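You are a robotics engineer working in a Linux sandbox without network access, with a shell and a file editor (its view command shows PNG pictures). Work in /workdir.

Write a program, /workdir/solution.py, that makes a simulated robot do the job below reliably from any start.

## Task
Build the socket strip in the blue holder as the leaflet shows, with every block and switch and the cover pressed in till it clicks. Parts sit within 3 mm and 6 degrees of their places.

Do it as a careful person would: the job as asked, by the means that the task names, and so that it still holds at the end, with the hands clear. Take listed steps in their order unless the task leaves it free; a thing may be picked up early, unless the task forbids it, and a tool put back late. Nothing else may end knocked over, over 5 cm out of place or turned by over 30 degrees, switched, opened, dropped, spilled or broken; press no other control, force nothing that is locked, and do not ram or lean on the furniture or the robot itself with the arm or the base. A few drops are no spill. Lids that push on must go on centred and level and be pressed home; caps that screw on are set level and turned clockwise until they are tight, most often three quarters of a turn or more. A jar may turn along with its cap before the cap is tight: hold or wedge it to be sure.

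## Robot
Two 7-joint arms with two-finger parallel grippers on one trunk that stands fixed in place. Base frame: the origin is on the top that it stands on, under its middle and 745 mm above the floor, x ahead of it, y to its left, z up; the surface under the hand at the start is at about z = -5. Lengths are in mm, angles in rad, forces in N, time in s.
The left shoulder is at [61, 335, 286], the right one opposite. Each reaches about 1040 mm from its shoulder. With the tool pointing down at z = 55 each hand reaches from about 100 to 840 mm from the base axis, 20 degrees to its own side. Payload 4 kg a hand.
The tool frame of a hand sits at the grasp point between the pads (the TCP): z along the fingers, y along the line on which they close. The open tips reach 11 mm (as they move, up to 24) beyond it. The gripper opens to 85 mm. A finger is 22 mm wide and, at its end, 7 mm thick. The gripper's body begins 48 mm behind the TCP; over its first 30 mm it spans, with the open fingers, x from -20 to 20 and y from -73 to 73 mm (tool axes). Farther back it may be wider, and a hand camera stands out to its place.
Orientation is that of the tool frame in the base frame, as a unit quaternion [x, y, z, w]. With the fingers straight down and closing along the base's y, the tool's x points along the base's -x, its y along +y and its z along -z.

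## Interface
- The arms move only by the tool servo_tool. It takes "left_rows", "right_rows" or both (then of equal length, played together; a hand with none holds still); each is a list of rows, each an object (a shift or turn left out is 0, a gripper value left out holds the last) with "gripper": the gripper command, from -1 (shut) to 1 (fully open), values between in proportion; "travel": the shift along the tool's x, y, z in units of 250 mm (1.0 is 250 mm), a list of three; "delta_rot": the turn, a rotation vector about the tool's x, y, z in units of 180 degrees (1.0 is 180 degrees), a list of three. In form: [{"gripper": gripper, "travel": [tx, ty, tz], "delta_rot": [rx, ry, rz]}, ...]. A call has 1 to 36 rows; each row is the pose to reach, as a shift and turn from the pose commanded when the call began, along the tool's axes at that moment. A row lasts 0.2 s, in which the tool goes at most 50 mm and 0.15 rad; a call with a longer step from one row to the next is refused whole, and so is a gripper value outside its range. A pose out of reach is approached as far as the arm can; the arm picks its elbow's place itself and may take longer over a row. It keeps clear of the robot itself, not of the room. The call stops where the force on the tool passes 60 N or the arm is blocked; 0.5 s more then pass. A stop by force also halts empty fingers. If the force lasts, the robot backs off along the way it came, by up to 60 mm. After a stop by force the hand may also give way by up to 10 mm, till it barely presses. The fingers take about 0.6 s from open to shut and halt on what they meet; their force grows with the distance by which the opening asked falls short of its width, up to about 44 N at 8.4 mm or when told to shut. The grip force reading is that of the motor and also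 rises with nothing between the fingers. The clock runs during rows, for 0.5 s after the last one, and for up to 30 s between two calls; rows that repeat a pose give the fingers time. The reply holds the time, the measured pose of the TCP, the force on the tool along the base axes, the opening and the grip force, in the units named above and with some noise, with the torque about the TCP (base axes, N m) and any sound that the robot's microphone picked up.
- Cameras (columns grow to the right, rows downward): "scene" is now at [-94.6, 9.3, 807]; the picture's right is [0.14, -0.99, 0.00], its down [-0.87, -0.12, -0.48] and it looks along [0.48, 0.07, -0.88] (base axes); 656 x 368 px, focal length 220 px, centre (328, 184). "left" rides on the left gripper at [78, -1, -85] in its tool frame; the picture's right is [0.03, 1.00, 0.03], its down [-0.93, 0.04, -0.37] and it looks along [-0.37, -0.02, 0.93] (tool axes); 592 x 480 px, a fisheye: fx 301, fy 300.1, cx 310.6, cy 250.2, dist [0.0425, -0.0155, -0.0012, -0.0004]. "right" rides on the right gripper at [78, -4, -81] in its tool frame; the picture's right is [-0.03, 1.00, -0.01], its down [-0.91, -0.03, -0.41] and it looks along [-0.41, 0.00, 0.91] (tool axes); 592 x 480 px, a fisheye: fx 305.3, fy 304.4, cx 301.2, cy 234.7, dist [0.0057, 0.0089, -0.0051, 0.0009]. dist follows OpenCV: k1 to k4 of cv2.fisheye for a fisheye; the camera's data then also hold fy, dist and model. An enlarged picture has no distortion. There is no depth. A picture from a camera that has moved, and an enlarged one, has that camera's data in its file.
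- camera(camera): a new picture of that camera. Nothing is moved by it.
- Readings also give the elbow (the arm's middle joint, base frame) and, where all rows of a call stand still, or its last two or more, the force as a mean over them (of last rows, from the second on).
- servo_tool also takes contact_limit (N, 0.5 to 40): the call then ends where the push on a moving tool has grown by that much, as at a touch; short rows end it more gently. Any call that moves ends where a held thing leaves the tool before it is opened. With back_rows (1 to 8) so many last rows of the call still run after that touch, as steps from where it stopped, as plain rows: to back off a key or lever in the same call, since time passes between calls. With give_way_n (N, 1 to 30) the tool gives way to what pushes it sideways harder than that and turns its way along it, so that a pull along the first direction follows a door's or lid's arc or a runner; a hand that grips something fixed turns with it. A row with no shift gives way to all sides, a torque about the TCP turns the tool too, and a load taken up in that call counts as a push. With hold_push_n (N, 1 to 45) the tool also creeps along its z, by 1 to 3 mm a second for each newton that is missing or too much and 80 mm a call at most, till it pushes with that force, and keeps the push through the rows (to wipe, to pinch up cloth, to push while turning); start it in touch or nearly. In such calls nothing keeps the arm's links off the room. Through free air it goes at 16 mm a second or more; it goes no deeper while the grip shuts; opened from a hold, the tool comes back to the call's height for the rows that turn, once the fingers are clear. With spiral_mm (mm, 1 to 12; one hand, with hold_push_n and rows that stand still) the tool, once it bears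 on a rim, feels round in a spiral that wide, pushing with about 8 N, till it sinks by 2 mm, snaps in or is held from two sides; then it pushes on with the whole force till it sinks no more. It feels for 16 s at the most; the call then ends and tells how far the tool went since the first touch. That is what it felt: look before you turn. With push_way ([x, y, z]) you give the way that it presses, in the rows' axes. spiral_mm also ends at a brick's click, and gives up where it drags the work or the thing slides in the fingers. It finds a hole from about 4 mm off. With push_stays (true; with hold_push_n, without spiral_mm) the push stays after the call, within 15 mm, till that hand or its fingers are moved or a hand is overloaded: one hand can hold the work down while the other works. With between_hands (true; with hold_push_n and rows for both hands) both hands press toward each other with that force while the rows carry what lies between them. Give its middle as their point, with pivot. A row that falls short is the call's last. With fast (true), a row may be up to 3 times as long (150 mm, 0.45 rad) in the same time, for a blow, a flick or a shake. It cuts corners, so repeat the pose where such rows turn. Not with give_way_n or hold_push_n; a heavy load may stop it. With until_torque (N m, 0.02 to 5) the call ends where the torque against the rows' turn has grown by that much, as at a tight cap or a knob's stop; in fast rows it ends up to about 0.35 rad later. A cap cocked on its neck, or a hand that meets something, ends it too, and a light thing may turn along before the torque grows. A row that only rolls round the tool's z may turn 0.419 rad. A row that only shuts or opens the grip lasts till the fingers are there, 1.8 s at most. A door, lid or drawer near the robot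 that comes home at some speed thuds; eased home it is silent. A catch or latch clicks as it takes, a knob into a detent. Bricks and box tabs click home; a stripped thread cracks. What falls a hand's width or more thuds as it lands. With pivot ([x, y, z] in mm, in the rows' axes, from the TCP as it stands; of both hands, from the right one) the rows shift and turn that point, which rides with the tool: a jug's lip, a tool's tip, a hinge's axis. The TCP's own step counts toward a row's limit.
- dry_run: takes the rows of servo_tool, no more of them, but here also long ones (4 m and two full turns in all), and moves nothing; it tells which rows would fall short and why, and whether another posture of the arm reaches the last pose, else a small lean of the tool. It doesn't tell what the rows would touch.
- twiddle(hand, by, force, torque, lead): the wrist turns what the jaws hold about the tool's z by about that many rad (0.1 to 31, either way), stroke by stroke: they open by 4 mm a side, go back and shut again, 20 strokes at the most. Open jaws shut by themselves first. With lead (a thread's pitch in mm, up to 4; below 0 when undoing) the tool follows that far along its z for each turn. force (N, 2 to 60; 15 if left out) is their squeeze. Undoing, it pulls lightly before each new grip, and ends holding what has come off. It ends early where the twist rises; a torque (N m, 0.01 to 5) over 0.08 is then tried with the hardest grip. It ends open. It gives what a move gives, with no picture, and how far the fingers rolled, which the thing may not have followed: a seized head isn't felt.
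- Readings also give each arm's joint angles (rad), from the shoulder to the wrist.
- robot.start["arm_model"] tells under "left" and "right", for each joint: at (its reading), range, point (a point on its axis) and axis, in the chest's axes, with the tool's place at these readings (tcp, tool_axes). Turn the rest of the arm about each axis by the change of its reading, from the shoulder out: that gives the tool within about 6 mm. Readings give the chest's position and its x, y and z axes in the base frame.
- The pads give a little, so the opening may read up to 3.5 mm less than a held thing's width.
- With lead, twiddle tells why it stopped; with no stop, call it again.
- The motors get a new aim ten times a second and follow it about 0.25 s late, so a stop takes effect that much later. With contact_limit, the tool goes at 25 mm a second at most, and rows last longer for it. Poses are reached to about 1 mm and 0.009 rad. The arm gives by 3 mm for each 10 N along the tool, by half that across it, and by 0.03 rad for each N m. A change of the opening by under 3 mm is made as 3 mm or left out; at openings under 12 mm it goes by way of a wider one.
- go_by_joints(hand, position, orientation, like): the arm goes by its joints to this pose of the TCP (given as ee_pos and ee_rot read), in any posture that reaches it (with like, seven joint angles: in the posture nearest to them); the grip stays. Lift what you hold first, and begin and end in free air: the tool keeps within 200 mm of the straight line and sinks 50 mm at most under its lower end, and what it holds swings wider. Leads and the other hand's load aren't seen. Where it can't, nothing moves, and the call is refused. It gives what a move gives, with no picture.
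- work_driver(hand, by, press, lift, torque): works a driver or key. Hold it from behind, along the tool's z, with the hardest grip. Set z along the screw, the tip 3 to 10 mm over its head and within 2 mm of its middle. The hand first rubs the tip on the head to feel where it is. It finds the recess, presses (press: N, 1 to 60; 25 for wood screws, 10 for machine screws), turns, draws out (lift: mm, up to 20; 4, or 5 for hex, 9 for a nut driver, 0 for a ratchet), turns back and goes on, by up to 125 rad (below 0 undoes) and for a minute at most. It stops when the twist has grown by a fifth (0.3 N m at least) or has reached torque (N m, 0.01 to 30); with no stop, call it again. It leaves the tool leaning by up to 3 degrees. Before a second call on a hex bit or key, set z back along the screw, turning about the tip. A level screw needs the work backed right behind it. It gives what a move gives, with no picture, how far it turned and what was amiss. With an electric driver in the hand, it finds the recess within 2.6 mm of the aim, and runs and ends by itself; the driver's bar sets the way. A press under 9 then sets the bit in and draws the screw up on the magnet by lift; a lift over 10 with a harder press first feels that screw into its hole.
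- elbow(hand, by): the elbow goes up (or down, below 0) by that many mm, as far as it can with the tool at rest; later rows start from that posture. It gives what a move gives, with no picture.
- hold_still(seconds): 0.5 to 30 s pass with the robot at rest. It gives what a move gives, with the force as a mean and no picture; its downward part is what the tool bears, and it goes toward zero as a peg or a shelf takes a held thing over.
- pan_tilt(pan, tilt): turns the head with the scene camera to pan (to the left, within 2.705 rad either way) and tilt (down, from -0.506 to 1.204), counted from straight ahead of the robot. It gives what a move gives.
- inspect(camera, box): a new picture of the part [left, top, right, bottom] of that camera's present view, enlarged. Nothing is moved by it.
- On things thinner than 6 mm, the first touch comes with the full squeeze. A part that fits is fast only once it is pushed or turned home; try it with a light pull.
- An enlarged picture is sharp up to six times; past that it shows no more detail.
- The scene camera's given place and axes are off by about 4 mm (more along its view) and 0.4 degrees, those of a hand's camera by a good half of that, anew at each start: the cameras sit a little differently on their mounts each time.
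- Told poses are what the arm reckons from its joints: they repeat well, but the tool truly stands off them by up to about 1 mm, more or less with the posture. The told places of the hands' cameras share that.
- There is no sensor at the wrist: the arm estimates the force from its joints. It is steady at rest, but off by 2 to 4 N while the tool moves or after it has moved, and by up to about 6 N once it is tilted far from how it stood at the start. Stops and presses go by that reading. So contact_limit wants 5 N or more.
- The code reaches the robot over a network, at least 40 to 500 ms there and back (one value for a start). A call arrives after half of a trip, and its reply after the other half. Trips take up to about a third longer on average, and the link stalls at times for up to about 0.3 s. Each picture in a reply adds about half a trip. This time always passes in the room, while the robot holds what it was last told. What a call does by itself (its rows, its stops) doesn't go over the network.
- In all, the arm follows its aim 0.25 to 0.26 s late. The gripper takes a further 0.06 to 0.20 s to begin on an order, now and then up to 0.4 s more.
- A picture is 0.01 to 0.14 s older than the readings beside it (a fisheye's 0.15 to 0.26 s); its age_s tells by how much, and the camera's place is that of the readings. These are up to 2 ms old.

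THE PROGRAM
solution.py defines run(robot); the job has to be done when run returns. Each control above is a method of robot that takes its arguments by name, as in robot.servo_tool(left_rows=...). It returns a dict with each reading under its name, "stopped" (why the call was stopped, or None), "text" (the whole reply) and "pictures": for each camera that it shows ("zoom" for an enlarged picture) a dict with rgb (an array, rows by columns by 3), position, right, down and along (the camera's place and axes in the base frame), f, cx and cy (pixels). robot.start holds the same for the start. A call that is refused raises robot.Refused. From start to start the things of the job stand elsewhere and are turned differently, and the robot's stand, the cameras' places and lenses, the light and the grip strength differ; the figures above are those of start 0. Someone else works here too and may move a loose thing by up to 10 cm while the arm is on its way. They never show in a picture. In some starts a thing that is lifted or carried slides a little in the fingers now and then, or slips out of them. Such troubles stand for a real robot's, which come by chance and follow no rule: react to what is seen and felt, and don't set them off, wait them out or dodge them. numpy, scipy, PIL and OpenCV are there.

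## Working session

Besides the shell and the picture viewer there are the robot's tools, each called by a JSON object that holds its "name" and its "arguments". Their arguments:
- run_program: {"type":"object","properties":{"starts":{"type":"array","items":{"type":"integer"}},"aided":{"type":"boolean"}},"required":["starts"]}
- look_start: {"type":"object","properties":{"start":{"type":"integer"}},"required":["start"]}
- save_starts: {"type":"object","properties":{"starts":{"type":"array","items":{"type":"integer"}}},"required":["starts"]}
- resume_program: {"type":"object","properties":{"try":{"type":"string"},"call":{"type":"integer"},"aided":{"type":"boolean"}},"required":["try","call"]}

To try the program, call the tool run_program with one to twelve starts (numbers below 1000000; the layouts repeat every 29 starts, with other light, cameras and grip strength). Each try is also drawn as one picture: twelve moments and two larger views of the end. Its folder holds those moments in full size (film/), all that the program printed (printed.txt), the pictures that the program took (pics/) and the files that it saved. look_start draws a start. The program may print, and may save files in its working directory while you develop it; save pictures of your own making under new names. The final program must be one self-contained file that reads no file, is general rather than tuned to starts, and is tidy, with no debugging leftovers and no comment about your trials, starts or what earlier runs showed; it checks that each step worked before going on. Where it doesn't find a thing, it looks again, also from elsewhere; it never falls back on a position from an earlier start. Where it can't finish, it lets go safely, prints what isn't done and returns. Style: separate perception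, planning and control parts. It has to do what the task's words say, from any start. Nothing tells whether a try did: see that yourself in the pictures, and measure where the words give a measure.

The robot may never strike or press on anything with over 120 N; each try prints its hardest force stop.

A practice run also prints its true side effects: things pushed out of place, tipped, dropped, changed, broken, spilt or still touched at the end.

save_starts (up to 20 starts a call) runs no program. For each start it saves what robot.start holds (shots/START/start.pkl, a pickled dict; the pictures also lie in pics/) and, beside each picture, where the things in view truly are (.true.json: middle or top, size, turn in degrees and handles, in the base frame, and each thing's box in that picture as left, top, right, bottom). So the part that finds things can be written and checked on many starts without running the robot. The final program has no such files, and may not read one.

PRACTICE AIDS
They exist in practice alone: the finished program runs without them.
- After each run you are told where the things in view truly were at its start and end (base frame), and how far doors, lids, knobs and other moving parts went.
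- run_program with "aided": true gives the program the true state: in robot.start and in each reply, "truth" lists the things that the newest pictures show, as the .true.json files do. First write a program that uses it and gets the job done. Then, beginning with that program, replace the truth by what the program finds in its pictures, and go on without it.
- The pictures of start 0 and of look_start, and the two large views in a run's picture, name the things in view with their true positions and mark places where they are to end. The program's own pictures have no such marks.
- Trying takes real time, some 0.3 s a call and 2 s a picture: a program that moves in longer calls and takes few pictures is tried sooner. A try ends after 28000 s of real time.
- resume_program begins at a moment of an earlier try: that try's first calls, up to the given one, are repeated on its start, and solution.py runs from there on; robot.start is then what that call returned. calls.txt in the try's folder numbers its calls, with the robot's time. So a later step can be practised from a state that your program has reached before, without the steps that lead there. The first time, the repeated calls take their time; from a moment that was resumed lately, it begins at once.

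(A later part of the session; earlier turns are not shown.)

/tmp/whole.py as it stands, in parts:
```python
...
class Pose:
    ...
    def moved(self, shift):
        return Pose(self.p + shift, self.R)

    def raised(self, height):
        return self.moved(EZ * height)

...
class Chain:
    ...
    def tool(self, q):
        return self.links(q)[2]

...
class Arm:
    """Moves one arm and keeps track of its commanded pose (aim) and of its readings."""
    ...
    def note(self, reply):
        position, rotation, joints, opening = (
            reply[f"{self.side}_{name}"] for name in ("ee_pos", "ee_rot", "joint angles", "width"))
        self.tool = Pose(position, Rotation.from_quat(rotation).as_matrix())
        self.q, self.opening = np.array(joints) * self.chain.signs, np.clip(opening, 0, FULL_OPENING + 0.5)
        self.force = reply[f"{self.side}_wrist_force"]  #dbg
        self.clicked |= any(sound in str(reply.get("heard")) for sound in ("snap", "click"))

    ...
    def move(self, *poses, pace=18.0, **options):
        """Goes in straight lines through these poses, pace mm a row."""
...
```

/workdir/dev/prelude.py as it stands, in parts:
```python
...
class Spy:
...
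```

View /workdir/runs/042_start2946/film.png

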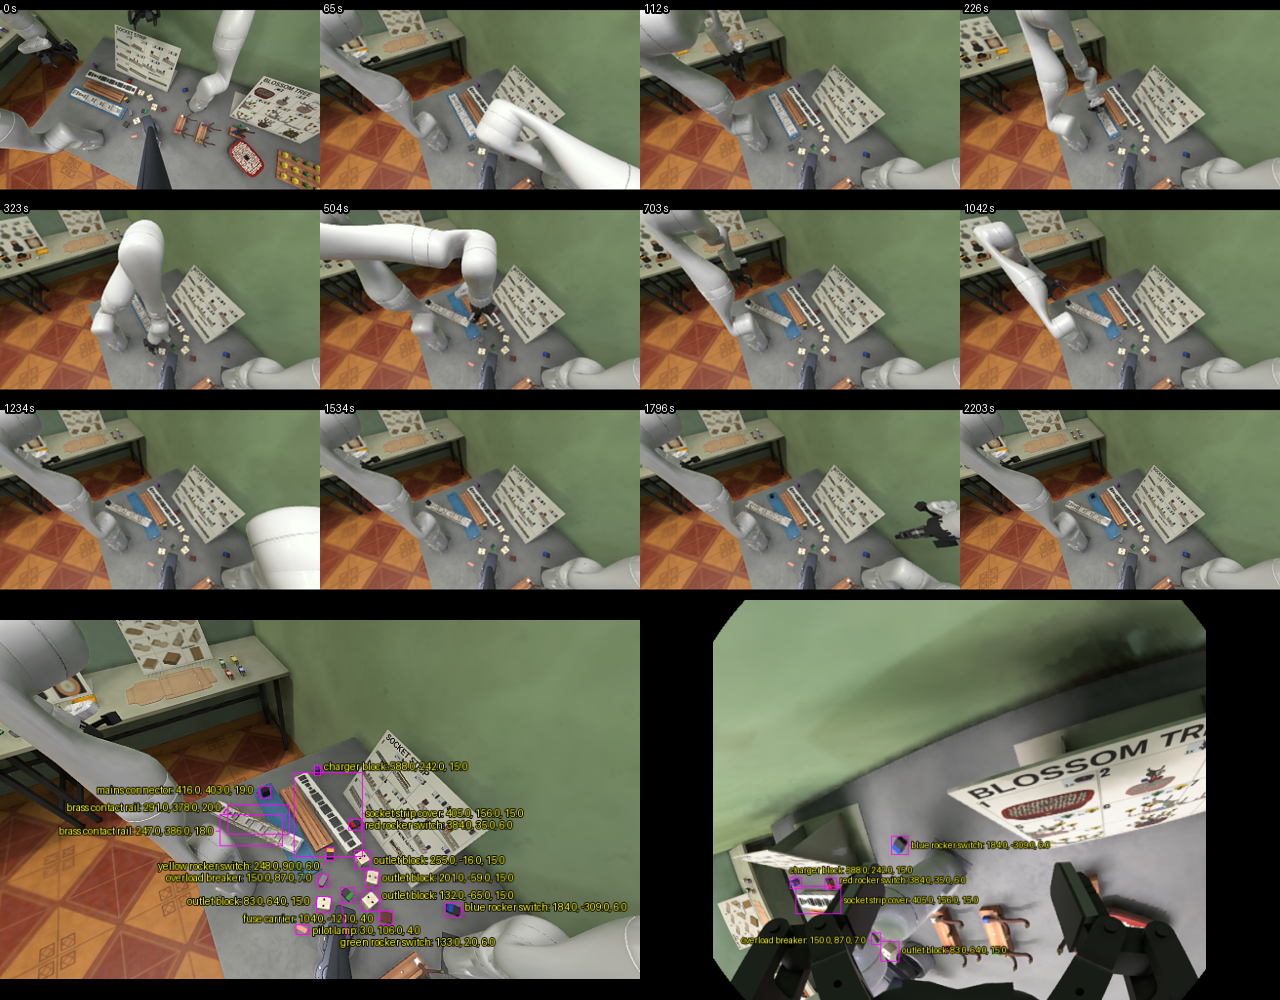

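View /tmp/m.png

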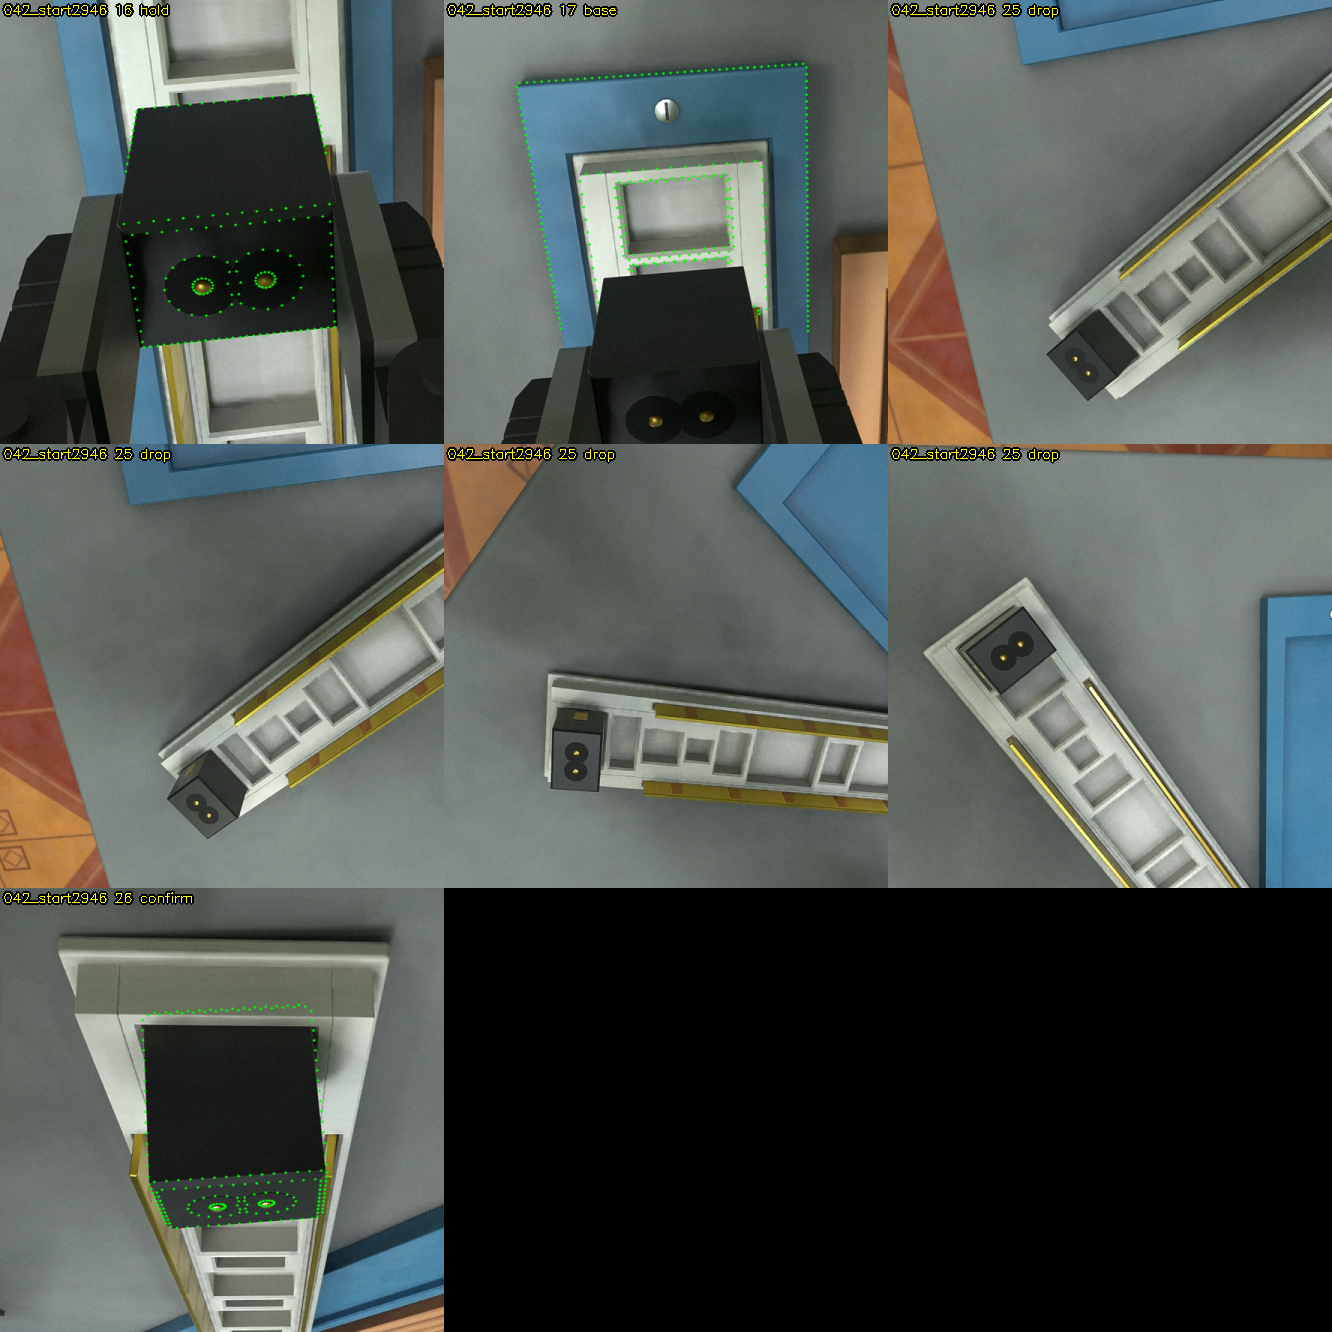

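```bash
cd /workdir && cat src/20_kit.py; cat dev/inserts.py; cat runs/042_start2946/printed.txt | cut -c1-300
```

```text
# ======================================================================
# Models: the kit (nominal sizes in mm; its true scale is measured)
# ======================================================================

SWITCH_COLOURS = ("red", "yellow", "green", "blue")
POCKETS = ("mains", "fuse", "breaker", "lamp") + ("switch", "outlet") * 4 + ("charger",)
FOOTPRINTS = {"mains": (22, 30), "fuse": (12, 28), "breaker": (18, 18), "lamp": (12, 12),
              "switch": (15, 24), "outlet": (38, 32), "charger": (20, 24)}
BODY_PAINTS = {"mains": "black", "fuse": "brown", "breaker": "grey", "lamp": "orange",
               "switch": "black", "outlet": "cream", "charger": "purple"}
KEY_PAINTS = {**BODY_PAINTS, "breaker": "red", "outlet": "white"}
KNOBS = {"breaker": (5, 5, 2.7), "switch": (6.5, 10.9, 2.7)}
BLOCK_TOP, CHAMFER, POCKET_WALL = 17.0, 1.1, 4.6
RAIL_HALF, COVER_HALF, RACK_HALF = (130, 1, 10), (182.8, 29.1, 16.5), (144.8, 34.1, 6.1)
DECK_HALF, HOLDER_HALF = (179.7, 26.05), (204.7, 40.8)
SLOT_Y, RACK_SLOT_Y, RACK_RAIL_Z = 22.2, 17.1, 7.5

# Heights in the base's frame, whose origin is the middle of its deck.
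RIM_Z, FLOOR_Z, LIP_Z, HOLDER_Z, TABLE_Z = 1.41, -10.4, -10.4, -9.06, -18.3

LEAFLET_HALF_WIDTH, LEAFLET_HEIGHT, LEAFLET_LEAN = 213.5, 302.0, np.radians(30)
LEAFLET_SWITCH_SPOTS = [(45, y, 0) for y in (-95, -118, -141.5, -165)]

# Hue (degrees) with its tolerance, range of saturation, range of brightness against the table's.
PAINTS = {"red": (357, 13, 0.3, 1, 0.5, 9), "yellow": (54, 10, 0.35, 1, 0.6, 9),
          "green": (137, 18, 0.3, 1, 0.4, 9), "blue": (222, 18, 0.3, 1, 0.4, 9),
          "purple": (265, 13, 0.25, 1, 0.4, 9), "orange": (20, 13, 0.33, 1, 0.9, 9),
          "brown": (11, 17, 0.18, 1, 0.25, 1.2), "wood": (32, 13, 0.3, 1, 0.5, 9),
          "brass": (50, 12, 0.6, 1, 0.1, 9), "wall": (120, 35, 0.09, 1, 0, 9),
          "cream": (52, 30, 0.09, 0.4, 0.6, 9), "black": (0, 180, 0, 0.25, 0, 0.65),
          "grey": (0, 180, 0, 0.13, 0.55, 1.8), "white": (0, 180, 0, 0.24, 1.2, 9)}


class Shape:
    """What a thing looks like (edges, marks, dabs of paint) and the room it takes (solids, body first).

    A dab is a point, the normal of its face and the name of a paint."""

    def __init__(self, solids, edges, dabs=(), marks=(), scale=1.0):
        self.nominal = solids, edges, dabs, marks
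        self.solids = [box.scaled(scale) for box in solids]
        self.body, self.half = self.solids[0], self.solids[0].half
        self.long, self.slender = self.half[0] > 40, self.half[0] < 0.4 * self.half[2]
        self.marks = Edges.join([Edges(), *marks]).placed(Pose(), scale)
        self.edges = Edges.join([*edges, *marks]).placed(Pose(), scale)
        self.dabs = np.array([[*np.multiply(point, scale), *normal, list(PAINTS).index(paint)]
                              for point, normal, paint in dabs]).reshape(-1, 7)

    def at_scale(self, scale):
        return Shape(*self.nominal, scale)

    def spots(self):
        """The places to look at: the middle of a block, and several along a long thing."""
        return np.outer((-1, -0.45, 0.45, 1) if self.long else [0], EX * self.half[0])

    def offsets(self):
        """How far from its middle a hand may take or press the thing."""
        return (0, 30, -30, 60, -60, 90, -90) if self.long else (0,)

    def in_sight(self, view, pose, points):
        seen, eye = view.shows(pose(points)), pose.local(view.camera.p)
        for box in self.solids:
            seen &= ~box.grown(-np.minimum(CHAMFER, box.half / 2)).hides(eye, points)
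        return seen

    def edges_in(self, view, pose, edges=None):
        edges = self.edges if edges is None else edges
        return edges[edges.facing(pose.local(view.camera.p)) & self.in_sight(view, pose, edges.points)]

    def dabs_in(self, view, pose):
        points, normals = self.dabs[:, :3], self.dabs[:, 3:6]
        facing = (unit(pose.local(view.camera.p) - points) * normals).sum(1) > 0.25
        return self.dabs[facing & self.in_sight(view, pose, points)]


def pocket_middles():
    pitches = np.array([FOOTPRINTS[kind][0] + POCKET_WALL for kind in POCKETS])
    return np.cumsum(pitches) - pitches / 2 - pitches.sum() / 2


def pocket_outlines(z, margin):
    return [Edges.rectangle((x, 0, z), np.array(FOOTPRINTS[kind]) / 2 + margin, 3, bright=1)
            for x, kind in zip(pocket_middles(), POCKETS)]


def upright_edges(half, step):
    return [Edges.line(np.multiply(half, (x, y, -1)), np.multiply(half, (x, y, 1)), step, (EX * x, EY * y))
            for x, y in product((1, -1), repeat=2)]


def rocker_edges():
    """The outline of a switch's rocker, which dips in its middle."""
    edges = [Edges.rim(BLOCK_TOP, (5.6, 10), 2, (0, 0))]
    for x, y in product((1, -1), repeat=2):
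        corner = (5.6 * x, 10 * y, BLOCK_TOP + 2.4)
        edges += [Edges.line(corner, (5.6 * x, 0, BLOCK_TOP + 1.4), 2, (EZ, EX * x)),
                  Edges.line(corner, (0, *corner[1:]), 2, (EZ, EY * y))]
    return edges


def block_marks(kind, half):
    """The details that tell a block's top from its foot."""
    top = EZ * BLOCK_TOP
    marks = {
        "mains": [Edges.circle(top + EY * y, radius, bright) for y in (4.4, -4.4)
                  for radius, bright in ((5.3, 1), (1.4, -1))],
        "fuse": [Edges.rectangle(top, (0.75, 8), 1.5, bright=1)],
        "breaker": [Edges.circle(top + EZ * 2.6, 4.9, raised=True)],
        "lamp": [Edges.circle(top + EZ * 1.3, 3.7, raised=True)],
        "switch": [Edges.rim(4, half[:2], 3, (0, 0))],
        "outlet": [Edges.circle(top + EY * y, 2.6, bright=1) for y in (9.9, -9.9)],
        "charger": [Edges.rectangle(top + EX * x, (1.6, 4.5), 1.5, bright=1) for x in (4.2, -4.2)],
    }[kind]
    contact = Edges.rectangle((0, 0, 0), (3, 5.5), 1.5)
    return marks + [contact.placed(Pose((0, side * half[1], -3.5), turn(-EX * side * QUARTER)))
                    for side in (1, -1) if kind != "lamp"]


def block_dabs(kind, colour, half):
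    dabs = []
    for axis, side in product(range(3), (1, -1)):
        normal = np.eye(3)[axis] * side
        for a, b in product((-0.55, 0.55), repeat=2):
            point = np.insert([a, b], axis, side) * half
            paint = "white" if kind == "outlet" and normal[2] > 0 else BODY_PAINTS[kind]
            dabs.append((point, normal, colour if colour and point[2] > 4 else paint))
        if kind == "breaker":
            dabs += [(EZ * (BLOCK_TOP + 1.7) + normal * (3, 3, 1), normal, "red")] * 3
    return dabs


def block_shape(kind, colour):
    half = np.array([*np.divide(FOOTPRINTS[kind], 2), BLOCK_TOP])
    edges = upright_edges(half - EZ * CHAMFER, 2)
    for end in (-1, 1):
        edges += [Edges.rim(end * (BLOCK_TOP - CHAMFER), half[:2], 2, (0, end * QUARTER / 2)),
                  Edges.rim(end * BLOCK_TOP, half[:2] - CHAMFER, 2, (end * QUARTER / 2, end * QUARTER))]
    if kind == "switch":
        edges[-1:] = rocker_edges()
    solids = [Box(Pose(), half)] + ([Box(Pose(EZ * BLOCK_TOP), KNOBS[kind])] if kind in KNOBS else [])
    return Shape(solids, edges, block_dabs(kind, colour, half), block_marks(kind, half))


def base_shape():
    edges = pocket_outlines(0.3, 0.35) + pocket_outlines(RIM_Z, 1.45)
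    edges += [Edges.rectangle(EZ * 0, DECK_HALF, 4, bright=-1), Edges.rectangle(EZ * HOLDER_Z, HOLDER_HALF, 2)]
    edges += [Edges.rectangle((0, y, -0.9), (130.7, 1.35), 6, bright=1) for y in (SLOT_Y, -SLOT_Y)]
    dabs = [(point, EZ, "blue") for point in Edges.rectangle(EZ * HOLDER_Z, (198, 36.5), 25).points]
    solids = [Box(Pose(EZ * (TABLE_Z + top) / 2), (*half, (top - TABLE_Z) / 2))
              for half, top in ((DECK_HALF, 0), (HOLDER_HALF, HOLDER_Z))]
    return Shape(solids, edges, dabs)


def assembly_shape(members):
    """Several shapes, each with its pose, as one."""
    return Shape([box.placed(pose) for shape, pose in members for box in shape.solids],
                 [shape.edges.placed(pose) for shape, pose in members])


def cover_shape():
    *half, top = COVER_HALF
    edges = [Edges.rectangle(EZ * top, half, 3, bright=-1), Edges.rim(-top, half, 6, (0, -QUARTER))]
    dabs = [((x, y, top), EZ, "white") for x, y in product(pocket_middles(), (23, -23))]
    dabs += [((x, 0, top), EZ, "black") for x in pocket_middles()]
    return Shape([Box(Pose(), COVER_HALF)], edges, dabs, pocket_outlines(top, 0.7))


def rail_shape():
    *half, top = RAIL_HALF
    ends = [Edges.line((x, -0.7, top), (x, 0.7, top), 0.2) for x in (half[0], -half[0])]
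    edges = [Edges.rim(top, half, 4, (0, QUARTER)), *upright_edges(RAIL_HALF, 2), *ends]
    dabs = [((x, side, z), EY * side, "brass") for x, side, z in product(np.linspace(-124, 124, 9), (1, -1), (7, -5))]
    return Shape([Box(Pose(), RAIL_HALF)], edges, dabs)


def rack_shape():
    *half, top = RACK_HALF
    dabs = [((x, y, top), EZ, "wood") for x, y in product(np.linspace(-138, 138, 12), (28, -28))]
    edges = [Edges.rectangle(EZ * top, half, 4), Edges.rim(-top, half, 4, (0, -QUARTER))]
    return Shape([Box(Pose(), RACK_HALF)], edges, dabs)


def leaflet_shape():
    """Origin in the middle of its foot, x up the sheet, z out of its face."""
    w, h = LEAFLET_HALF_WIDTH, LEAFLET_HEIGHT
    edges = [Edges.rectangle((h / 2, 0, 0), (h / 2, w), 6)]
    edges += [Edges.line((x, -w + 9, 0), (x, w - 9, 0), 12) for x in (7, 95, 183.5, 272)]
    edges += [Edges.line((95, y, 0), (272, y, 0), 8) for y in (-204.5, -102, 0, 102, 204.5)]
    edges += [Edges.line((7, y, 0), (95, y, 0), 8) for y in (-204.5, -51, 102, 204.5)]
    prop = Box.between((0, -w, 0), (h * 0.85, w, 60)).placed(Pose().turned(-2 * LEAFLET_LEAN * EY, EX * h))
    dabs = [(point, EZ, "grey") for point in grid((15, 80, 170), np.linspace(-195, 195, 8), [0]).reshape(-1, 3)]
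    return Shape([Box.between((0, -w, -40), (h, w, 0)), prop], edges, dabs)


import re,glob,sys,numpy as np,collections
R=collections.defaultdict(list)
for f in sorted(sum([glob.glob(f'/workdir/runs/{b}_*/log.txt') for b in sys.argv[1:]],[])):
    part=None
    for l in open(f):
        m=re.search(r'\] route (\D+) [\d.]+ \d+ \[\((.*?)\), \((.*?)\)',l)
        if m: part=m[1].split()[-1]; g=m[3].replace("'",'').split(', ')
        m=re.search(r'insert (\S+) (\S+) \[(.*)\]',l)
        if m:
            d=[float(x) for x in m[3].split()]; rim,h=float(m[1]),float(m[2])
            R[part].append((round(d[2]-h,1),round(rim-d[2],1),round(np.hypot(*d[:2]),1),g[0]+g[1],f.split('/')[-2][-2:]))
for p,r in R.items():
    r.sort(reverse=True); print(p,len(r),'median short',r[len(r)//2][0],'min depth',min(x[1] for x in r),'|',' '.join(f'{a}/{b}/{c}{d}@{e}' for a,b,c,d,e in r[:7]))
Stopped: the mains does not go home.
Not done: mains, fuse, breaker, lamp, outlet, outlet, outlet, outlet, charger, red switch, yellow switch, green switch, blue switch, cover.
```

```bash
cd /workdir && ls dev; cat dev/prelude.py dev/build.py; cat dev/common.py | head -60
```

```text
build.py
carrytest.py
common.py
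ctx.sh
drift.py
ed.py
exp_base.py
exp_drop.py
exp_press.py
exp_rel.py
exp_survey.py
holdsum.py
holdtest.py
inserts.py
lib0.py
maps.py
meas.py
meas_base.py
meas_fing.py
memtest.py
mkbench.py
mont.py
plantest.py
prelude.py
presses.py
rep.sh
show.py
stage1.py
stage2.py
straytest.py
straytest2.py
tops.py
walltest.py
way1.py
waytest.py
zbias.py

import pickle, time, traceback, zlib
np.set_printoptions(precision=2, suppress=True, linewidth=200, legacy='1.25')
_T = [0.0, time.time(), 0, []]
def log(*a):
    with open('log.txt', 'a') as f:
        print(f'[{_T[0]:.0f} {time.time()-_T[1]:.0f} c{Spy.n}]', *[round(float(x), 2) if isinstance(x, (float, np.floating)) else x for x in a], file=f)
def _flat(o):
    if type(o).__name__ in ('View', 'Pose', 'Box', 'Edges', 'Shape', 'Thing'):
        d = {k: _flat(x) for k, x in o.__dict__.items() if k not in ('tones', 'bare', 'paints', 'slopes', 'softened')}
        if 'rgb' in d: d['rgb'] = d['rgb'].astype(np.uint8); d['depths'] = d['depths'].astype(np.float16)
        return dict(d, __c=type(o).__name__)
    if type(o).__name__ == 'Bench':
        return dict(scale=o.scale, table_z=o.table_z, things=[(_flat(t.pose), _flat(t.seat), t.examined, t.entered, t.seated) for t in [o.leaflet] + o.kit])
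    if isinstance(o, dict): return {k: _flat(x) for k, x in o.items()}
    if isinstance(o, (list, tuple)): return [_flat(x) for x in o]
    return o
def keep(name, views, extra):
    _T[2] += 1; log('keep', f'k{_T[2]:03d}{name}')
    pickle.dump(_flat(dict(views=views, extra=extra, truth=_T[3])), open(f'k{_T[2]:03d}{name}.pkl', 'wb'))
class Spy:
    n = 0
    def __init__(s, r): s.r = r; s.start = r.start; s.Refused = r.Refused
    def __getattr__(s, k):
        def f(**kw):
            try: r = getattr(s.r, k)(**kw)
            except s.r.Refused as e: log('REFUSED', k, e); raise
            Spy.n += 1; _T[0] = r.get('time', _T[0])
            if r.get('stopped') or r.get('heard'): log('EVENT', k, str(r.get('stopped'))[:150], r.get('heard'))
            if k == 'inspect' and r.get('truth'):
                _T[3] = r['truth']
            return r
        return f
import glob,sys,re
s=''.join(open(f).read() for f in sorted(glob.glob('/workdir/src/*.py')))
if 'final' in sys.argv: s=''.join(l for l in s.splitlines(True) if not l.rstrip().endswith('#dbg'))
else: s+=open('/workdir/dev/prelude.py').read()+''.join(open(a).read() for a in sys.argv[1:])
compile(s,'s','exec'); open('/workdir/solution.py','w').write(s); print(len(s.splitlines()),'lines')
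import os; os.environ["OMP_NUM_THREADS"]=os.environ["OPENBLAS_NUM_THREADS"]="1"
import glob,pickle,json,sys,os,time
_src=''.join(open(f).read() for f in sorted(glob.glob('/workdir/src/*.py')))
open('/tmp/whole.py','w').write(_src)
exec(compile(_src,'/tmp/whole.py','exec'))
np.set_printoptions(precision=2,suppress=True,linewidth=170)
def L(f): 
    p=pickle.load(open(f,'rb'))['pictures']; return p.get('zoom') or list(p.values())[0]
def draw(img,view,pts,col=(0,255,0),r=1):
    for u,v in view.project(pts): 
        if abs(u)<5000 and abs(v)<5000: cv2.circle(img,(int(round(u*8)),int(round(v*8))),int(r*8),col,-1,cv2.LINE_AA,3)
    return img
def img(view): return np.ascontiguousarray(view.rgb.clip(0,255).astype(np.uint8))
def mont(ims,n,out='/tmp/m.png',sc=1,names=None):
    H=max(i.shape[0] for i in ims); W=max(i.shape[1] for i in ims); t=[]
    for k,i in enumerate(ims):
        a=np.zeros((H,W,3),np.uint8); a[:i.shape[0],:i.shape[1]]=i if i.ndim==3 else i[...,None]
        a=cv2.resize(a,None,fx=sc,fy=sc,interpolation=cv2.INTER_AREA if sc<1 else cv2.INTER_CUBIC)
        if names: cv2.putText(a,str(names[k]),(3,14),0,0.45,(0,0,0),3);cv2.putText(a,str(names[k]),(3,14),0,0.45,(255,255,0),1)
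        t.append(a)
    while len(t)%n: t.append(t[0]*0)
    cv2.imwrite(out,np.vstack([np.hstack(t[i:i+n]) for i in range(0,len(t),n)])[...,::-1])
def tri(obs):
    A=np.zeros((3,3)); b=np.zeros(3); rays=[]
    for v,px in obs:
        d=unit(v.camera.R@np.append((np.array(px,float)-v.centre)/v.f,1)); M=np.eye(3)-np.outer(d,d); A+=M; b+=M@v.camera.p; rays.append((M,v.camera.p))
    p=np.linalg.solve(A,b); return p,max(np.linalg.norm(M@(p-c)) for M,c in rays)
def drawbox(im,v,box,col=(0,255,0)):
    c=v.project(box.corners())
    for i in range(8):
        for j in(1,2,4):
            if not i&j and np.abs(c[[i,i|j]]).max()<5000: cv2.line(im,tuple((c[i]*8).astype(int).tolist()),tuple((c[i|j]*8).astype(int).tolist()),col,1,cv2.LINE_AA,3)
    return im
def truth_of(d):
    th={}
    for r in [v[2] for v in d['views']]+[d['zoom'],d['scene']]:
        for t in r.get('truth',[]): th[(t['name'],tuple(t['centre']))]=t
    return list(th.values())
def unflat(o):
    if isinstance(o,dict):
        d={k:unflat(x) for k,x in o.items()}
        if '__c' in d:
            c=globals()[d.pop('__c')]; r=c.__new__(c); r.__dict__.update(d)
            if 'rgb' in d: r.rgb=r.rgb.astype(np.uint8); r.softened={}
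            if 'blockers' in d:
                r.side=r.source; r.depths=np.full(r.size[::-1]//2+1,np.inf,np.float32)
            return r
        return d
    if isinstance(o,(list,tuple)): return [unflat(x) for x in o]
    return o
def U(f): return unflat(pickle.load(open(f,'rb')))
def S(s):
    d=U(f'/workdir/data/s{s}.pkl')
    for h in('left','right'):
        v,tool,op,mount=d['cal'][h]; v.tool=tool; x,sh=camera_error(v,op)
        for w in d['views']:
            if w.source==h: w.tool=w.camera@mount.inverse(); w.camera=w.camera.nudged(x); w.block(w.blockers)
    th={(t['name'],tuple(t['centre'])):t for t in d['truth']}
    return d['views'][:8],list(th.values())
def pmap(f,xs):
```

```bash
cd /workdir && cat src/55_plan.py; python dev/inserts.py 039 042; grep -h "groped" runs/03[5-9]_*/log.txt runs/042_*/log.txt | grep False
```

```text
# ======================================================================
# Planning: grasps and carries
# ======================================================================

BEHIND_MAST = Box.between((-900, -15, -100), (-30, 15, 1500))
LEAST_ENTRY = 3.3
PRESS_LEANS = (0, 7, -7, 14, -14, 20, -20, 27, -27, 34, -34, 40, -40)
ENTRY_DEPTHS = {"rail": 10.0, "cover": 8.0}
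CARRY_COST, CHANGE_OF_HANDS_COST, TOPPLING_COST, AVERSION = 30.0, 12.0, 60.0, 20.0
MOST_STATES = 600

# Where the camera stands for a survey, where it looks and how the hand is turned; an idle arm waits at its last.
SURVEY_HEIGHT = 430.0
STATIONS = {"right": [((330, -60), (350, -110), 70), ((220, -130), (180, -70), -70),
                      ((320, -380), (330, -300), -70), ((300, -600), (280, -420), 0)],
            "left": [((340, 130), (370, 130), -70), ((220, 130), (190, 80), 70), ((330, 400), (350, 380), 70),
                     ((340, 400), (290, 420), -60), ((240, 620), (240, 480), 0)]}

# How far the middle of the fingertips goes past a part's face, by what share of a leaning pad's dip less, and the cost.
BITES = ((12.0, 0.0, 0), (6.5, 0.5, 5), (4.0, 0.8, 12))


class Grasp:
    """A way for one hand to hold a part; hold is the tool's pose in the part's frame.

    A tight grasp opens the fingers less and lets them brush past other things."""

    def __init__(self, side, hold, width, cost=0.0, tight=False):
        self.side, self.hold, self.width, self.cost, self.tight = side, hold, width, cost, tight
        self.opening, self.least_gap = (width + 5, 0.05) if tight else (max(width + 10, 13), 1.5)


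class Visit:
    """A hand coming down to a part's pose with a grasp, from the posture q above it."""

    def __init__(self, grasp, pose, q, into_seat=False):
        self.grasp, self.pose, self.q, self.into_seat = grasp, pose, q, into_seat

    def room(self, space, tool, least):
        """The clearance of the hand, open and shut, on its way down to a tool pose; -1 if under least."""
        gap = space.descent(tool, np.sign(self.q[5]), self.grasp.opening, least)
        return gap if gap < 0 else min(gap, space.descent(tool, np.sign(self.q[5]), self.grasp.width, least))


def grasps_of(shape, tight):
    """Grasps across each axis of a box-like part, from all round, that leave room for the table."""
    corners = np.concatenate([box.corners() for box in shape.solids])
    middle, half = (corners.max(0) + corners.min(0)) / 2, shape.half
    angles = np.radians(np.add.outer((0, 90, 180, 270), (0, 10, 20, 27, 40, 50, 63, 70, 80)).ravel())
    bites, offsets = BITES if tight else BITES[:-1], (0, 4.5, -4.5, 7, -7) if shape.slender else shape.offsets()
    for axis, sign, angle, (depth, share, cost), offset in product(range(3), (1, -1), angles, bites, offsets):
        closing, width = np.eye(3)[axis] * sign, np.ptp(corners[:, axis])
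        approach = turn(np.eye(3)[axis] * angle)[:, axis - 1]
        corner = PAD_HALF_WIDTH * np.sqrt(np.maximum(1 - approach ** 2, 0))
        depths = np.minimum(depth - share * corner, 2 * half - 2.3 - corner)
        tips = np.where((np.abs(approach) > 0.4) & (half < 40), np.sign(approach) * (depths - half), offset * EX)
        tips[axis] = middle[axis]
        if width < FULL_OPENING - 10 and offset in (0, tips[0]):
            hold = Pose(tips - approach * tip_reach(width), np.array([np.cross(closing, approach), closing, approach]).T)
            cost += (1, 0, 10)[axis] + (offset / 12) ** 2 + abs(offset) / 4
            yield from (Grasp(side, hold, width, cost, tight) for side in SIDES)


def lean_of(tool):
    """The angle in degrees between the fingers and straight down."""
    return np.degrees(np.arccos(np.clip(-tool.R[2, 2], -1, 1)))


def effort(start, goal):
    return 2.0 * np.abs(goal - start).max() + stride(start, goal) / 600


def entry_height(part, scale):
    """How far above its seat a part is when its foot is level with the rim of the base."""
    return RIM_Z * scale + part.shape.half[2] - part.seat.p[2]


class Planner:
    """Chooses hands, grasps and postures from the arms' present postures and what is on the bench."""

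    def __init__(self, bench, arms):
        self.bench, self.arms = bench, arms
        self.shunned = []

    @cached_property
    def waiting(self):
        return {side: self.station(side, *STATIONS[side][-1]) for side in SIDES}

    def station(self, side, eye, target, yaw):
        """The posture for a view of a survey, swung round the shoulder till it is well clear of the wall; or None."""
        arm, wall = self.arms[side], self.bench.wall
        q = arm.chain.posture(viewpoint(arm.mount, np.array([*eye, SURVEY_HEIGHT]), (*target, 0), np.radians(yaw)), 1)
        space = Space(arm.chain, [WALL.grown(20).placed(wall)], Clutter(), self.bench.table_z)
        swung = [q + angle * np.eye(7)[0] for angle in sorted(np.linspace(-1.6, 1.6, 33), key=abs) if q is not None]
        return next((q for q in swung if space.clearance(q, FULL_OPENING) > 10), None)

    def other(self, side):
        return self.arms[SIDES[side == "left"]]

    def is_waiting(self, arm):
        return arm.tool.gap(arm.chain.tool(self.waiting[arm.side]))[0] < 10

    def space(self, side, but=(), other_q=None):
        """The room for one arm, with the other one waiting unless its posture is given."""
        other = self.other(side)
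        solids = other.chain.solids(self.waiting[other.side] if other_q is None else other_q)
        solids += [box.grown((2, 2, 0)) for part in self.bench.blocks if part.seated and part not in but
                   for box in part.solids()]
        solids += [*MAST, BEHIND_MAST, WALL.placed(self.bench.wall), *self.bench.solids(but)]
        return Space(self.arms[side].chain, solids, self.bench.clutter, self.bench.table_z)

    def postures(self, side, tool, after=None):
        """The postures that reach a tool pose, each with the cost of getting there now or after a visit."""
        if after and after.grasp.side == side:
            start, cost = after.q, 0.0
        else:
            start, cost = self.arms[side].q, CHANGE_OF_HANDS_COST * bool(after or not self.is_waiting(self.other(side)))
        found = (self.arms[side].chain.posture(tool, bend) for bend in (1, -1))
        return [(cost + effort(start, q) + self.aversion(side, q), q) for q in found if q is not None and abs(q[5]) > 0.25]

    def shun(self, side, q):
        """Makes a posture dearer, so that another try goes about it in another way."""
        self.shunned.append((side, q))

    def aversion(self, side, q):
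        return sum(AVERSION for whose, bad in self.shunned if whose == side and np.abs(q - bad).max() < 0.12)

    def rests(self, part, space):
        """Poses in which a block can be set down on a free spot, near its way to the base."""
        if part not in self.bench.blocks:
            return []
        spots, goal = self.bench.clutter.spots, (self.bench.base.pose @ part.seat).p
        room = np.minimum(space.gaps(spots + 8 * EZ), space.gaps(spots + 60 * EZ))
        detour = np.linalg.norm(spots - part.pose.p, axis=1) + np.linalg.norm(spots - goal, axis=1)
        merit, chosen = np.minimum(room, 80) - 0.06 * detour, []
        for spot in spots[room > 38][np.argsort(-merit[room > 38])]:
            if len(chosen) < 10 and all(np.linalg.norm(spot - other) > 90 for other in chosen):
                chosen.append(spot)
        faces = [Pose(R=self.bench.base.pose.R @ turn(axis * QUARTER)) for axis in (0 * EX, EX, -EX, EY, -EY)]
        return [rest for face in faces for spot in chosen
                for rest in yaws(45, rest=face.moved(spot).raised(np.abs(face.R[2]) @ part.shape.half))]

    def hazard(self, space, part, visit):
        """The cost of a visit's lack of room; infinite if the hand does not fit.

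        Near tall things the way may have to lead high over them. A slender block may topple out of its seat's mouth
        unless the fingers have room to take it all the way in."""
        tool, least = visit.pose @ visit.grasp.hold, visit.grasp.least_gap / (1 + visit.into_seat)
        cost = max(0.0, 160 - space.gaps(visit.pose.p + [200 * EZ])[0]) / 6
        if visit.into_seat:
            cost = TOPPLING_COST * (part.shape.slender and visit.room(space, tool, least) < least)
            tool = tool.raised(entry_height(part, self.bench.scale) - LEAST_ENTRY)
        gap = visit.room(space, tool, least)
        return np.inf if gap < least else cost + max(0.0, 7 - gap) * (0.5 if visit.into_seat else 2)

    def visits(self, grasp, pose, after, into_seat=False):
        """The visits that a grasp allows to a pose, each with its cost."""
        _, slant, down = pose.R[2] @ grasp.hold.R
        if abs(slant) < 0.65 and down < (-0.75 if into_seat else -0.4):
            tool = overhead(pose @ grasp.hold, self.bench.table_z)
            cost = (lean_of(tool) / 10) ** 2 * (5 if into_seat else 0.2 if down < -0.6 else 0.8)
            for travel, q in self.postures(grasp.side, tool, after):
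                yield cost + (CARRY_COST + grasp.cost) / 2 + travel, Visit(grasp, pose, q, into_seat)

    def route(self, part, tight):
        """The cheapest chain of visits, taking and leaving by turns, that brings a part into its seat.

        A stray block is first set down on the table, where it can be told which end is its top."""
        spaces = {side: self.space(side, [part]) for side in SIDES}
        grasps, rests = list(grasps_of(part.shape, tight)), self.rests(part, spaces["left"])
        seats, last_costs = yaws(180, rest=self.bench.base.pose @ part.seat)[part.kind == "cover":], {}
        for grasp, seat in product(grasps, seats):
            for cost, visit in self.visits(grasp, seat, None, True):
                cost += self.hazard(spaces[grasp.side], part, visit)
                if cost < last_costs.get(grasp, np.inf):
                    last_costs[grasp] = cost

        def may_finish(chain):
            return chain[-1].grasp in last_costs and not (len(chain) == 1 and part.stray and rests)

        def next_visits(chain):
            last = chain[-1] if chain else None
            if len(chain) % 2:
                options = [(last.grasp, pose) for pose in rests + seats * may_finish(chain)]
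            else:
                options = [(grasp, last.pose if last else part.pose) for grasp in grasps]
            return [step for grasp, pose in options for step in self.visits(grasp, pose, last, pose in seats)]

        def still_to_pay(chain):
            last = chain[-1]
            if last.into_seat or len(chain) % 2 and may_finish(chain):
                return 0.0 if last.into_seat else last_costs[last.grasp]
            if len(chain) % 2:
                carries = 1 + np.searchsorted((66, 156), lean_of(last.grasp.hold))
            else:
                carries = 1.5 - round(last.pose.R[2, 2])
            return min(last_costs.values()) + 1.7 * CARRY_COST * carries

        order, done = count(), set()
        queue = [(0.0, next(order), 0.0, [], True)]
        while last_costs and queue and len(done) < MOST_STATES:
            _, _, cost, chain, checked = heappop(queue)
            state = chain and (chain[-1].grasp if len(chain) % 2 else chain[-1].pose) or None
            if state in done:
                continue
            if not checked:
                steps = [(self.hazard(spaces[chain[-1].grasp.side], part, chain[-1]), chain)]
            elif chain and chain[-1].into_seat:
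                log('route',part,cost,len(done),[(v.grasp.side[0],round(lean_of(v.pose@v.grasp.hold)),round(v.grasp.width),int(v.grasp.cost),*v.pose.p[:2].round().astype(int).tolist()) for v in chain])  #dbg
                return chain
            else:
                done.add(state)
                steps = [(extra, chain + [visit]) for extra, visit in next_visits(chain)]
            for extra, longer in steps:
                if extra < np.inf:
                    heappush(queue, (cost + extra + still_to_pay(longer), next(order), cost + extra, longer, not checked))
        return None

    def lowest(self, grasp, tool, heights):
        """The first of some heights over a tool pose at which the fingers have room to let go, or None."""
        space = self.space(grasp.side)
        fingers = np.concatenate([box.surface(3) for opening in (grasp.width, grasp.opening)
                                  for box in finger_boxes(opening)[:4]])
        for height in heights:
            points = tool.raised(height)(fingers)
            if space.room(as_balls(points, 0)) > -1 and points[:, 2].min() > self.bench.table_z:
                return height
        return None

    def aside(self, visit):
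        """A tool pose beside that of a visit, from which the camera sees past what the hand holds."""
        space = self.space(visit.grasp.side)
        tool = space.chain.tool(visit.q)
        poses = [tool.moved(tool.R[:, 1] * shift) for shift in (60, -60, 45, -45, 30, -30)]
        return next((pose for pose in poses if space.descent(pose, np.sign(visit.q[5]), FULL_OPENING, 8) > 0), tool)

    def press(self, thing, pose):
        """The visit that presses on a thing with the fingertips, or None; on wide things they straddle the pockets.

        An arm that reaches far gives too much for a firm press."""
        spaces, options = {side: self.space(side, self.bench.kit) for side in SIDES}, []
        top = max(box.corners()[:, 2].max() for box in thing.shape.solids)
        width = 40 * self.bench.scale if thing in (self.bench.base, self.bench.cover) else 0.0
        rests = yaws(45 if thing in self.bench.blocks else 180)
        for side, rest, lean, offset in product(SIDES, rests, PRESS_LEANS, thing.shape.offsets()):
            R = rest.R @ turn(EY * np.radians(lean)) @ FINGERS_DOWN
            lowest = EZ * tip_reach(width) - EX * PAD_HALF_WIDTH * np.sign(lean and R[2, 0])
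            grasp = Grasp(side, Pose(EX * offset + EZ * top - R @ lowest, R), width)
            reach = np.linalg.norm((pose.p - self.arms[side].chain.shoulder)[:2])
            strain = (lean / 10) ** 2 * 8 + (offset / 6) ** 2 + max(0.0, reach - 420) / 4 + 40 * abs(R[0, 1] * R[1, 1])
            options += [(cost + strain, Visit(grasp, pose, q))
                        for cost, q in self.postures(side, overhead(pose @ grasp.hold, self.bench.table_z))]
        for _, visit in sorted(options, key=lambda option: option[0]):
            if spaces[visit.grasp.side].descent(pose @ visit.grasp.hold, np.sign(visit.q[5]), width, 2.0) > 0:
                log('press', visit.grasp.side, lean_of(visit.grasp.hold), visit.grasp.hold(FINGERTIPS))  #dbg
                return visit
        return None

    def outlook(self, point, sights):
        """Side and posture from which a camera sees a point from one of some offsets, unhindered if it can; or None."""
        options = []
        for side, sight, yaw in product(SIDES, sights, np.radians(range(0, 360, 45))):
            tool = viewpoint(self.arms[side].mount, point + sight, point, yaw)
            options += [(cost + lean_of(tool) / 20, side, q, sight) for cost, q in self.postures(side, tool)]
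        for leeway, (_, side, q, sight) in product((15, -np.inf), sorted(options, key=lambda option: option[0])):
            space, ray = self.space(side), point + np.linspace(50 * unit(sight), sight, 30)
            stand = min(box.distance(ray).min() for box in self.arms[side].chain.stand(q))
            if stand > 15 and space.gaps(ray).min() > leeway and space.clearance(q, FULL_OPENING) > 20:
                return side, q
        return None


rail 36 median short 0.2 min depth 6.7 | 3.3/6.7/0.3l10@26 3.0/7.0/1.2l20@28 2.4/7.6/0.2l20@26 2.2/7.8/0.5l10@24 2.1/7.9/0.6r0@12 1.7/8.3/0.6l20@14 1.5/8.5/0.8l10@25
mains 19 median short 3.3 min depth 0.5 | 6.5/0.5/0.5l0@46 4.6/2.4/0.5r0@20 4.3/2.7/0.4r20@22 4.1/2.9/0.8r10@43 3.8/3.2/0.1l10@26 3.6/3.4/0.8l10@27 3.6/3.4/0.6l10@23
fuse 16 median short 2.8 min depth 2.5 | 4.5/2.5/0.4r0@27 3.7/3.3/0.9r0@20 3.4/3.6/0.5r0@15 3.3/3.7/0.4r0@43 3.1/3.9/0.2l0@18 3.0/4.0/0.5r0@24 3.0/4.0/0.1l10@26
breaker 16 median short 2.1 min depth 2.3 | 3.4/3.6/0.9r0@20 3.3/3.7/0.3r0@43 3.2/3.8/0.6r0@24 3.2/3.8/0.1r0@15 3.0/4.0/0.6r10@26 2.8/4.2/0.9l0@28 2.8/4.2/0.1l20@22
lamp 16 median short 2.6 min depth 2.5 | 4.5/2.5/0.5r0@24 3.5/3.5/0.2r10@22 3.5/3.5/0.1r0@43 3.1/3.9/0.5r0@48 2.9/4.1/0.1l0@25 2.8/4.2/0.3r0@20 2.7/4.3/0.6r10@12
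outlet 64 median short 3.1 min depth 2.5 | 4.5/2.5/0.1r0@22 4.3/2.7/0.9r0@48 4.3/2.7/0.3r0@24 4.3/2.7/0.1r0@20 4.1/2.9/0.1r0@13 3.9/3.1/0.3l10@48 3.8/3.2/0.7r0@16
switch 64 median short 1.8 min depth 0.3 | 4.6/2.4/0.9l20@26 4.3/1.5/0.3r0@26 3.9/3.1/0.3r0@22 3.6/2.9/0.2r0@16 3.5/3.5/0.3r0@16 3.3/3.7/0.3r0@27 3.2/3.8/0.2r0@13
charger 16 median short 2.5 min depth 3.2 | 3.8/3.2/0.4r0@43 3.6/3.4/0.5l0@48 3.4/3.7/0.8r0@28 3.0/4.0/0.3l0@12 2.9/4.1/0.4l0@15 2.9/4.1/0.2r0@20 2.8/4.2/0.4r0@24
cover 16 median short 0.0 min depth 7.3 | 0.7/7.3/0.2r0@24 0.5/7.5/0.3l10@26 0.4/7.6/0.2l10@25 0.2/7.8/0.9l20@16 0.1/7.9/0.5l20@28 0.1/7.9/0.1r0@43 0.0/8.0/0.5r0@27
[260 273 c137] groped [-0.01 -0.75 -1.68] False
[499 488 c271] groped [-1.06 -2.94  4.84] False
[199 220 c88] groped [ 1.57  0.87 -0.96] False
[587 560 c344] groped [-0.21 -4.    3.03] False
[576 565 c312] groped [0.93 0.48 4.4 ] False
[731 660 c370] groped [-0.9  -0.7   4.02] False
[726 767 c450] groped [-1.4  -1.84  4.19] False
[305 350 c144] groped [ 0.58  0.3  -0.62] False
[217 285 c94] groped [-1.79 -5.84 -2.07] False
[1099 1038 c541] groped [ 0.46 -0.72  5.01] False
[1580 1503 c839] groped [ 8.64 -3.28  5.24] False
[224 289 c95] groped [-0.97 -0.37 -0.8 ] False
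[302 369 c147] groped [ 0.76  1.78 -0.52] False
[522 574 c300] groped [-0.57 -2.23  5.82] False
[260 329 c136] groped [ 1.23 -1.67 -0.79] False
[426 465 c238] groped [-2.    1.19 11.25] False
```

```bash
cd /workdir && cat > dev/exp_wedge.py <<'EOF'
def run(robot):
    robot = Spy(robot)
    arm = Arm(robot, 'left')
    def tell(tag):
        r = robot.camera(camera='left')
        arm.note(robot.hold_still(seconds=0.5))
        print(tag, arm.tool.p, arm.force, [(t['name'], t.get('centre'), t.get('top'), t.get('size'), t.get('turn_deg', t.get('turn'))) for t in r.get('truth', []) if 'mains' in t['name'] or 'base' in t['name'] or 'holder' in t['name']])
    tell('start')
    r = robot.camera(camera='left'); print([t for t in r['truth'] if 'mains' in t['name']])
    arm.move(arm.aim.raised(-10), pace=2.0)
    tell('down')
    rows = [{}] * 2
    r = robot.servo_tool(left_rows=rows, hold_push_n=12, spiral_mm=4.5); print(r['text'][:900]); arm.note(r); arm.aim = arm.tool
    tell('groped')
    home = arm.aim
    for d in ((4,0,0),(-4,0,0),(0,4,0),(0,-4,0)):
        arm.move(home.moved(d), pace=2.0); print(d, arm.tool.p - home.p, arm.force)
    arm.move(home)
    tell('wiggled')
EOF
python dev/build.py dev/exp_wedge.py
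```

```text
2351 lines
```

{"name": "resume_program", "arguments": {"try": "042_start2946", "call": 236, "aided": true}}

```text
start 2946: the program crashed; ended at 405 s after 5 calls; force stops 0; side effects: the hand isn't clear of ps inlet0; picture: runs/043_start2946/film.png
truly, at the start (base frame, mm): brass contact rail middle [353.0, 234.0, 12.0], turned -133.0 degrees; brass contact rail middle [379.0, 211.0, 12.0], turned -133.0 degrees; mains connector middle [89.0, 134.0, 9.0], turned -57.0 degrees; fuse carrier middle [104.0, -121.0, 4.0], turned 92.0 degrees; overload breaker middle [150.0, 87.0, 7.0], turned 168.0 degrees; pilot lamp middle [3.0, 106.0, 4.0], turned -9.0 degrees; red rocker switch middle [384.0, 35.0, 6.0], turned 135.0 degrees; outlet block middle [255.0, -16.0, 15.0], turned 47.0 degrees; yellow rocker switch middle [248.0, 90.0, 6.0], turned 15.0 degrees; outlet block middle [132.0, -65.0, 15.0], turned 144.0 degrees; green rocker switch middle [133.0, 2.0, 6.0], turned -120.0 degrees; outlet block middle [83.0, 64.0, 15.0], turned -83.0 degrees; blue rocker switch middle [184.0, -309.0, 6.0], turned 84.0 degrees; outlet block middle [201.0, -59.0, 15.0], turned -177.0 degrees; charger block middle [588.0, 242.0, 15.0], turned 116.0 degrees; socket strip cover middle [405.0, 156.0, 15.0], turned -131.0 degrees
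truly, at the end (base frame, mm): brass contact rail middle [319.0, 267.0, 16.0], turned -133.0 degrees; brass contact rail middle [286.0, 298.0, 16.0], turned -133.0 degrees; mains connector middle [421.0, 408.0, 24.0], turned -133.0 degrees; fuse carrier middle [104.0, -121.0, 4.0], turned 92.0 degrees; overload breaker middle [150.0, 87.0, 7.0], turned 168.0 degrees; pilot lamp middle [3.0, 106.0, 4.0], turned -9.0 degrees; red rocker switch middle [384.0, 35.0, 6.0], turned 135.0 degrees; outlet block middle [255.0, -16.0, 15.0], turned 47.0 degrees; yellow rocker switch middle [248.0, 90.0, 6.0], turned 15.0 degrees; outlet block middle [132.0, -65.0, 15.0], turned 144.0 degrees; green rocker switch middle [133.0, 2.0, 6.0], turned -120.0 degrees; outlet block middle [83.0, 64.0, 15.0], turned -83.0 degrees; blue rocker switch middle [184.0, -309.0, 6.0], turned 84.0 degrees; outlet block middle [201.0, -59.0, 15.0], turned -177.0 degrees; charger block middle [588.0, 242.0, 15.0], turned 116.0 degrees; socket strip cover middle [405.0, 156.0, 15.0], turned -131.0 degrees
start [417.9 404.5  64.8] [0.1, 1.2, 1.3] [('mains connector', [421.0, 408.0, 24.0], None, [23.0, 31.0, 35.0], None)]
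[{'name': 'mains connector', 'centre': [421.0, 408.0, 24.0], 'size': [23.0, 31.0, 35.0], 'yaw': -133.0, 'tilt': 60, 'foot_top_z': [6.0, 42.0]}]
Traceback (most recent call last):
  File "solution.py", line 2342, in run
    arm.move(arm.aim.raised(-10), pace=2.0)
    ~~~~~~~~^^^^^^^^^^^^^^^^^^^^^^^^^^^^^^^
  File "solution.py", line 1835, in move
    self.play(rows, **options)
    ~~~~~~~~~^^^^^^^^^^^^^^^^^
  File "solution.py", line 1819, in play
    self.conclude(reply, batch[-1])
    ~~~~~~~~~~~~~^^^^^^^^^^^^^^^^^^
  File "solution.py", line 1826, in conclude
    raise Setback(f"the {self.side} arm fell short: {reply['stopped'] or 'out of reach'}")
<run_path>.Setback: the left arm fell short: stopped in row 1 (left hand): the held thing left the tool; the commanded pose is now the measured one
```

```bash
cd /workdir && sed -i "s/^    arm.move(arm.aim.raised(-10), pace=2.0)/    pass/" dev/exp_wedge.py && sed -i "s/t.get('top'), t.get('size'), t.get('turn_deg', t.get('turn'))/t.get('tilt'), t.get('yaw'), arm.opening/" dev/exp_wedge.py && python dev/build.py dev/exp_wedge.py; tail -12 runs/043_start2946/calls.txt
```

```text
2351 lines
230 396.5 s hold_still
231 396.7 s inspect
232 397.8 s servo_tool
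233 400.0 s servo_tool
234 401.0 s servo_tool
235 402.0 s servo_tool
236 403.1 s servo_tool
237 403.2 s camera
238 403.3 s camera
239 404.5 s hold_still
240 404.7 s camera
241 405.2 s servo_tool
```

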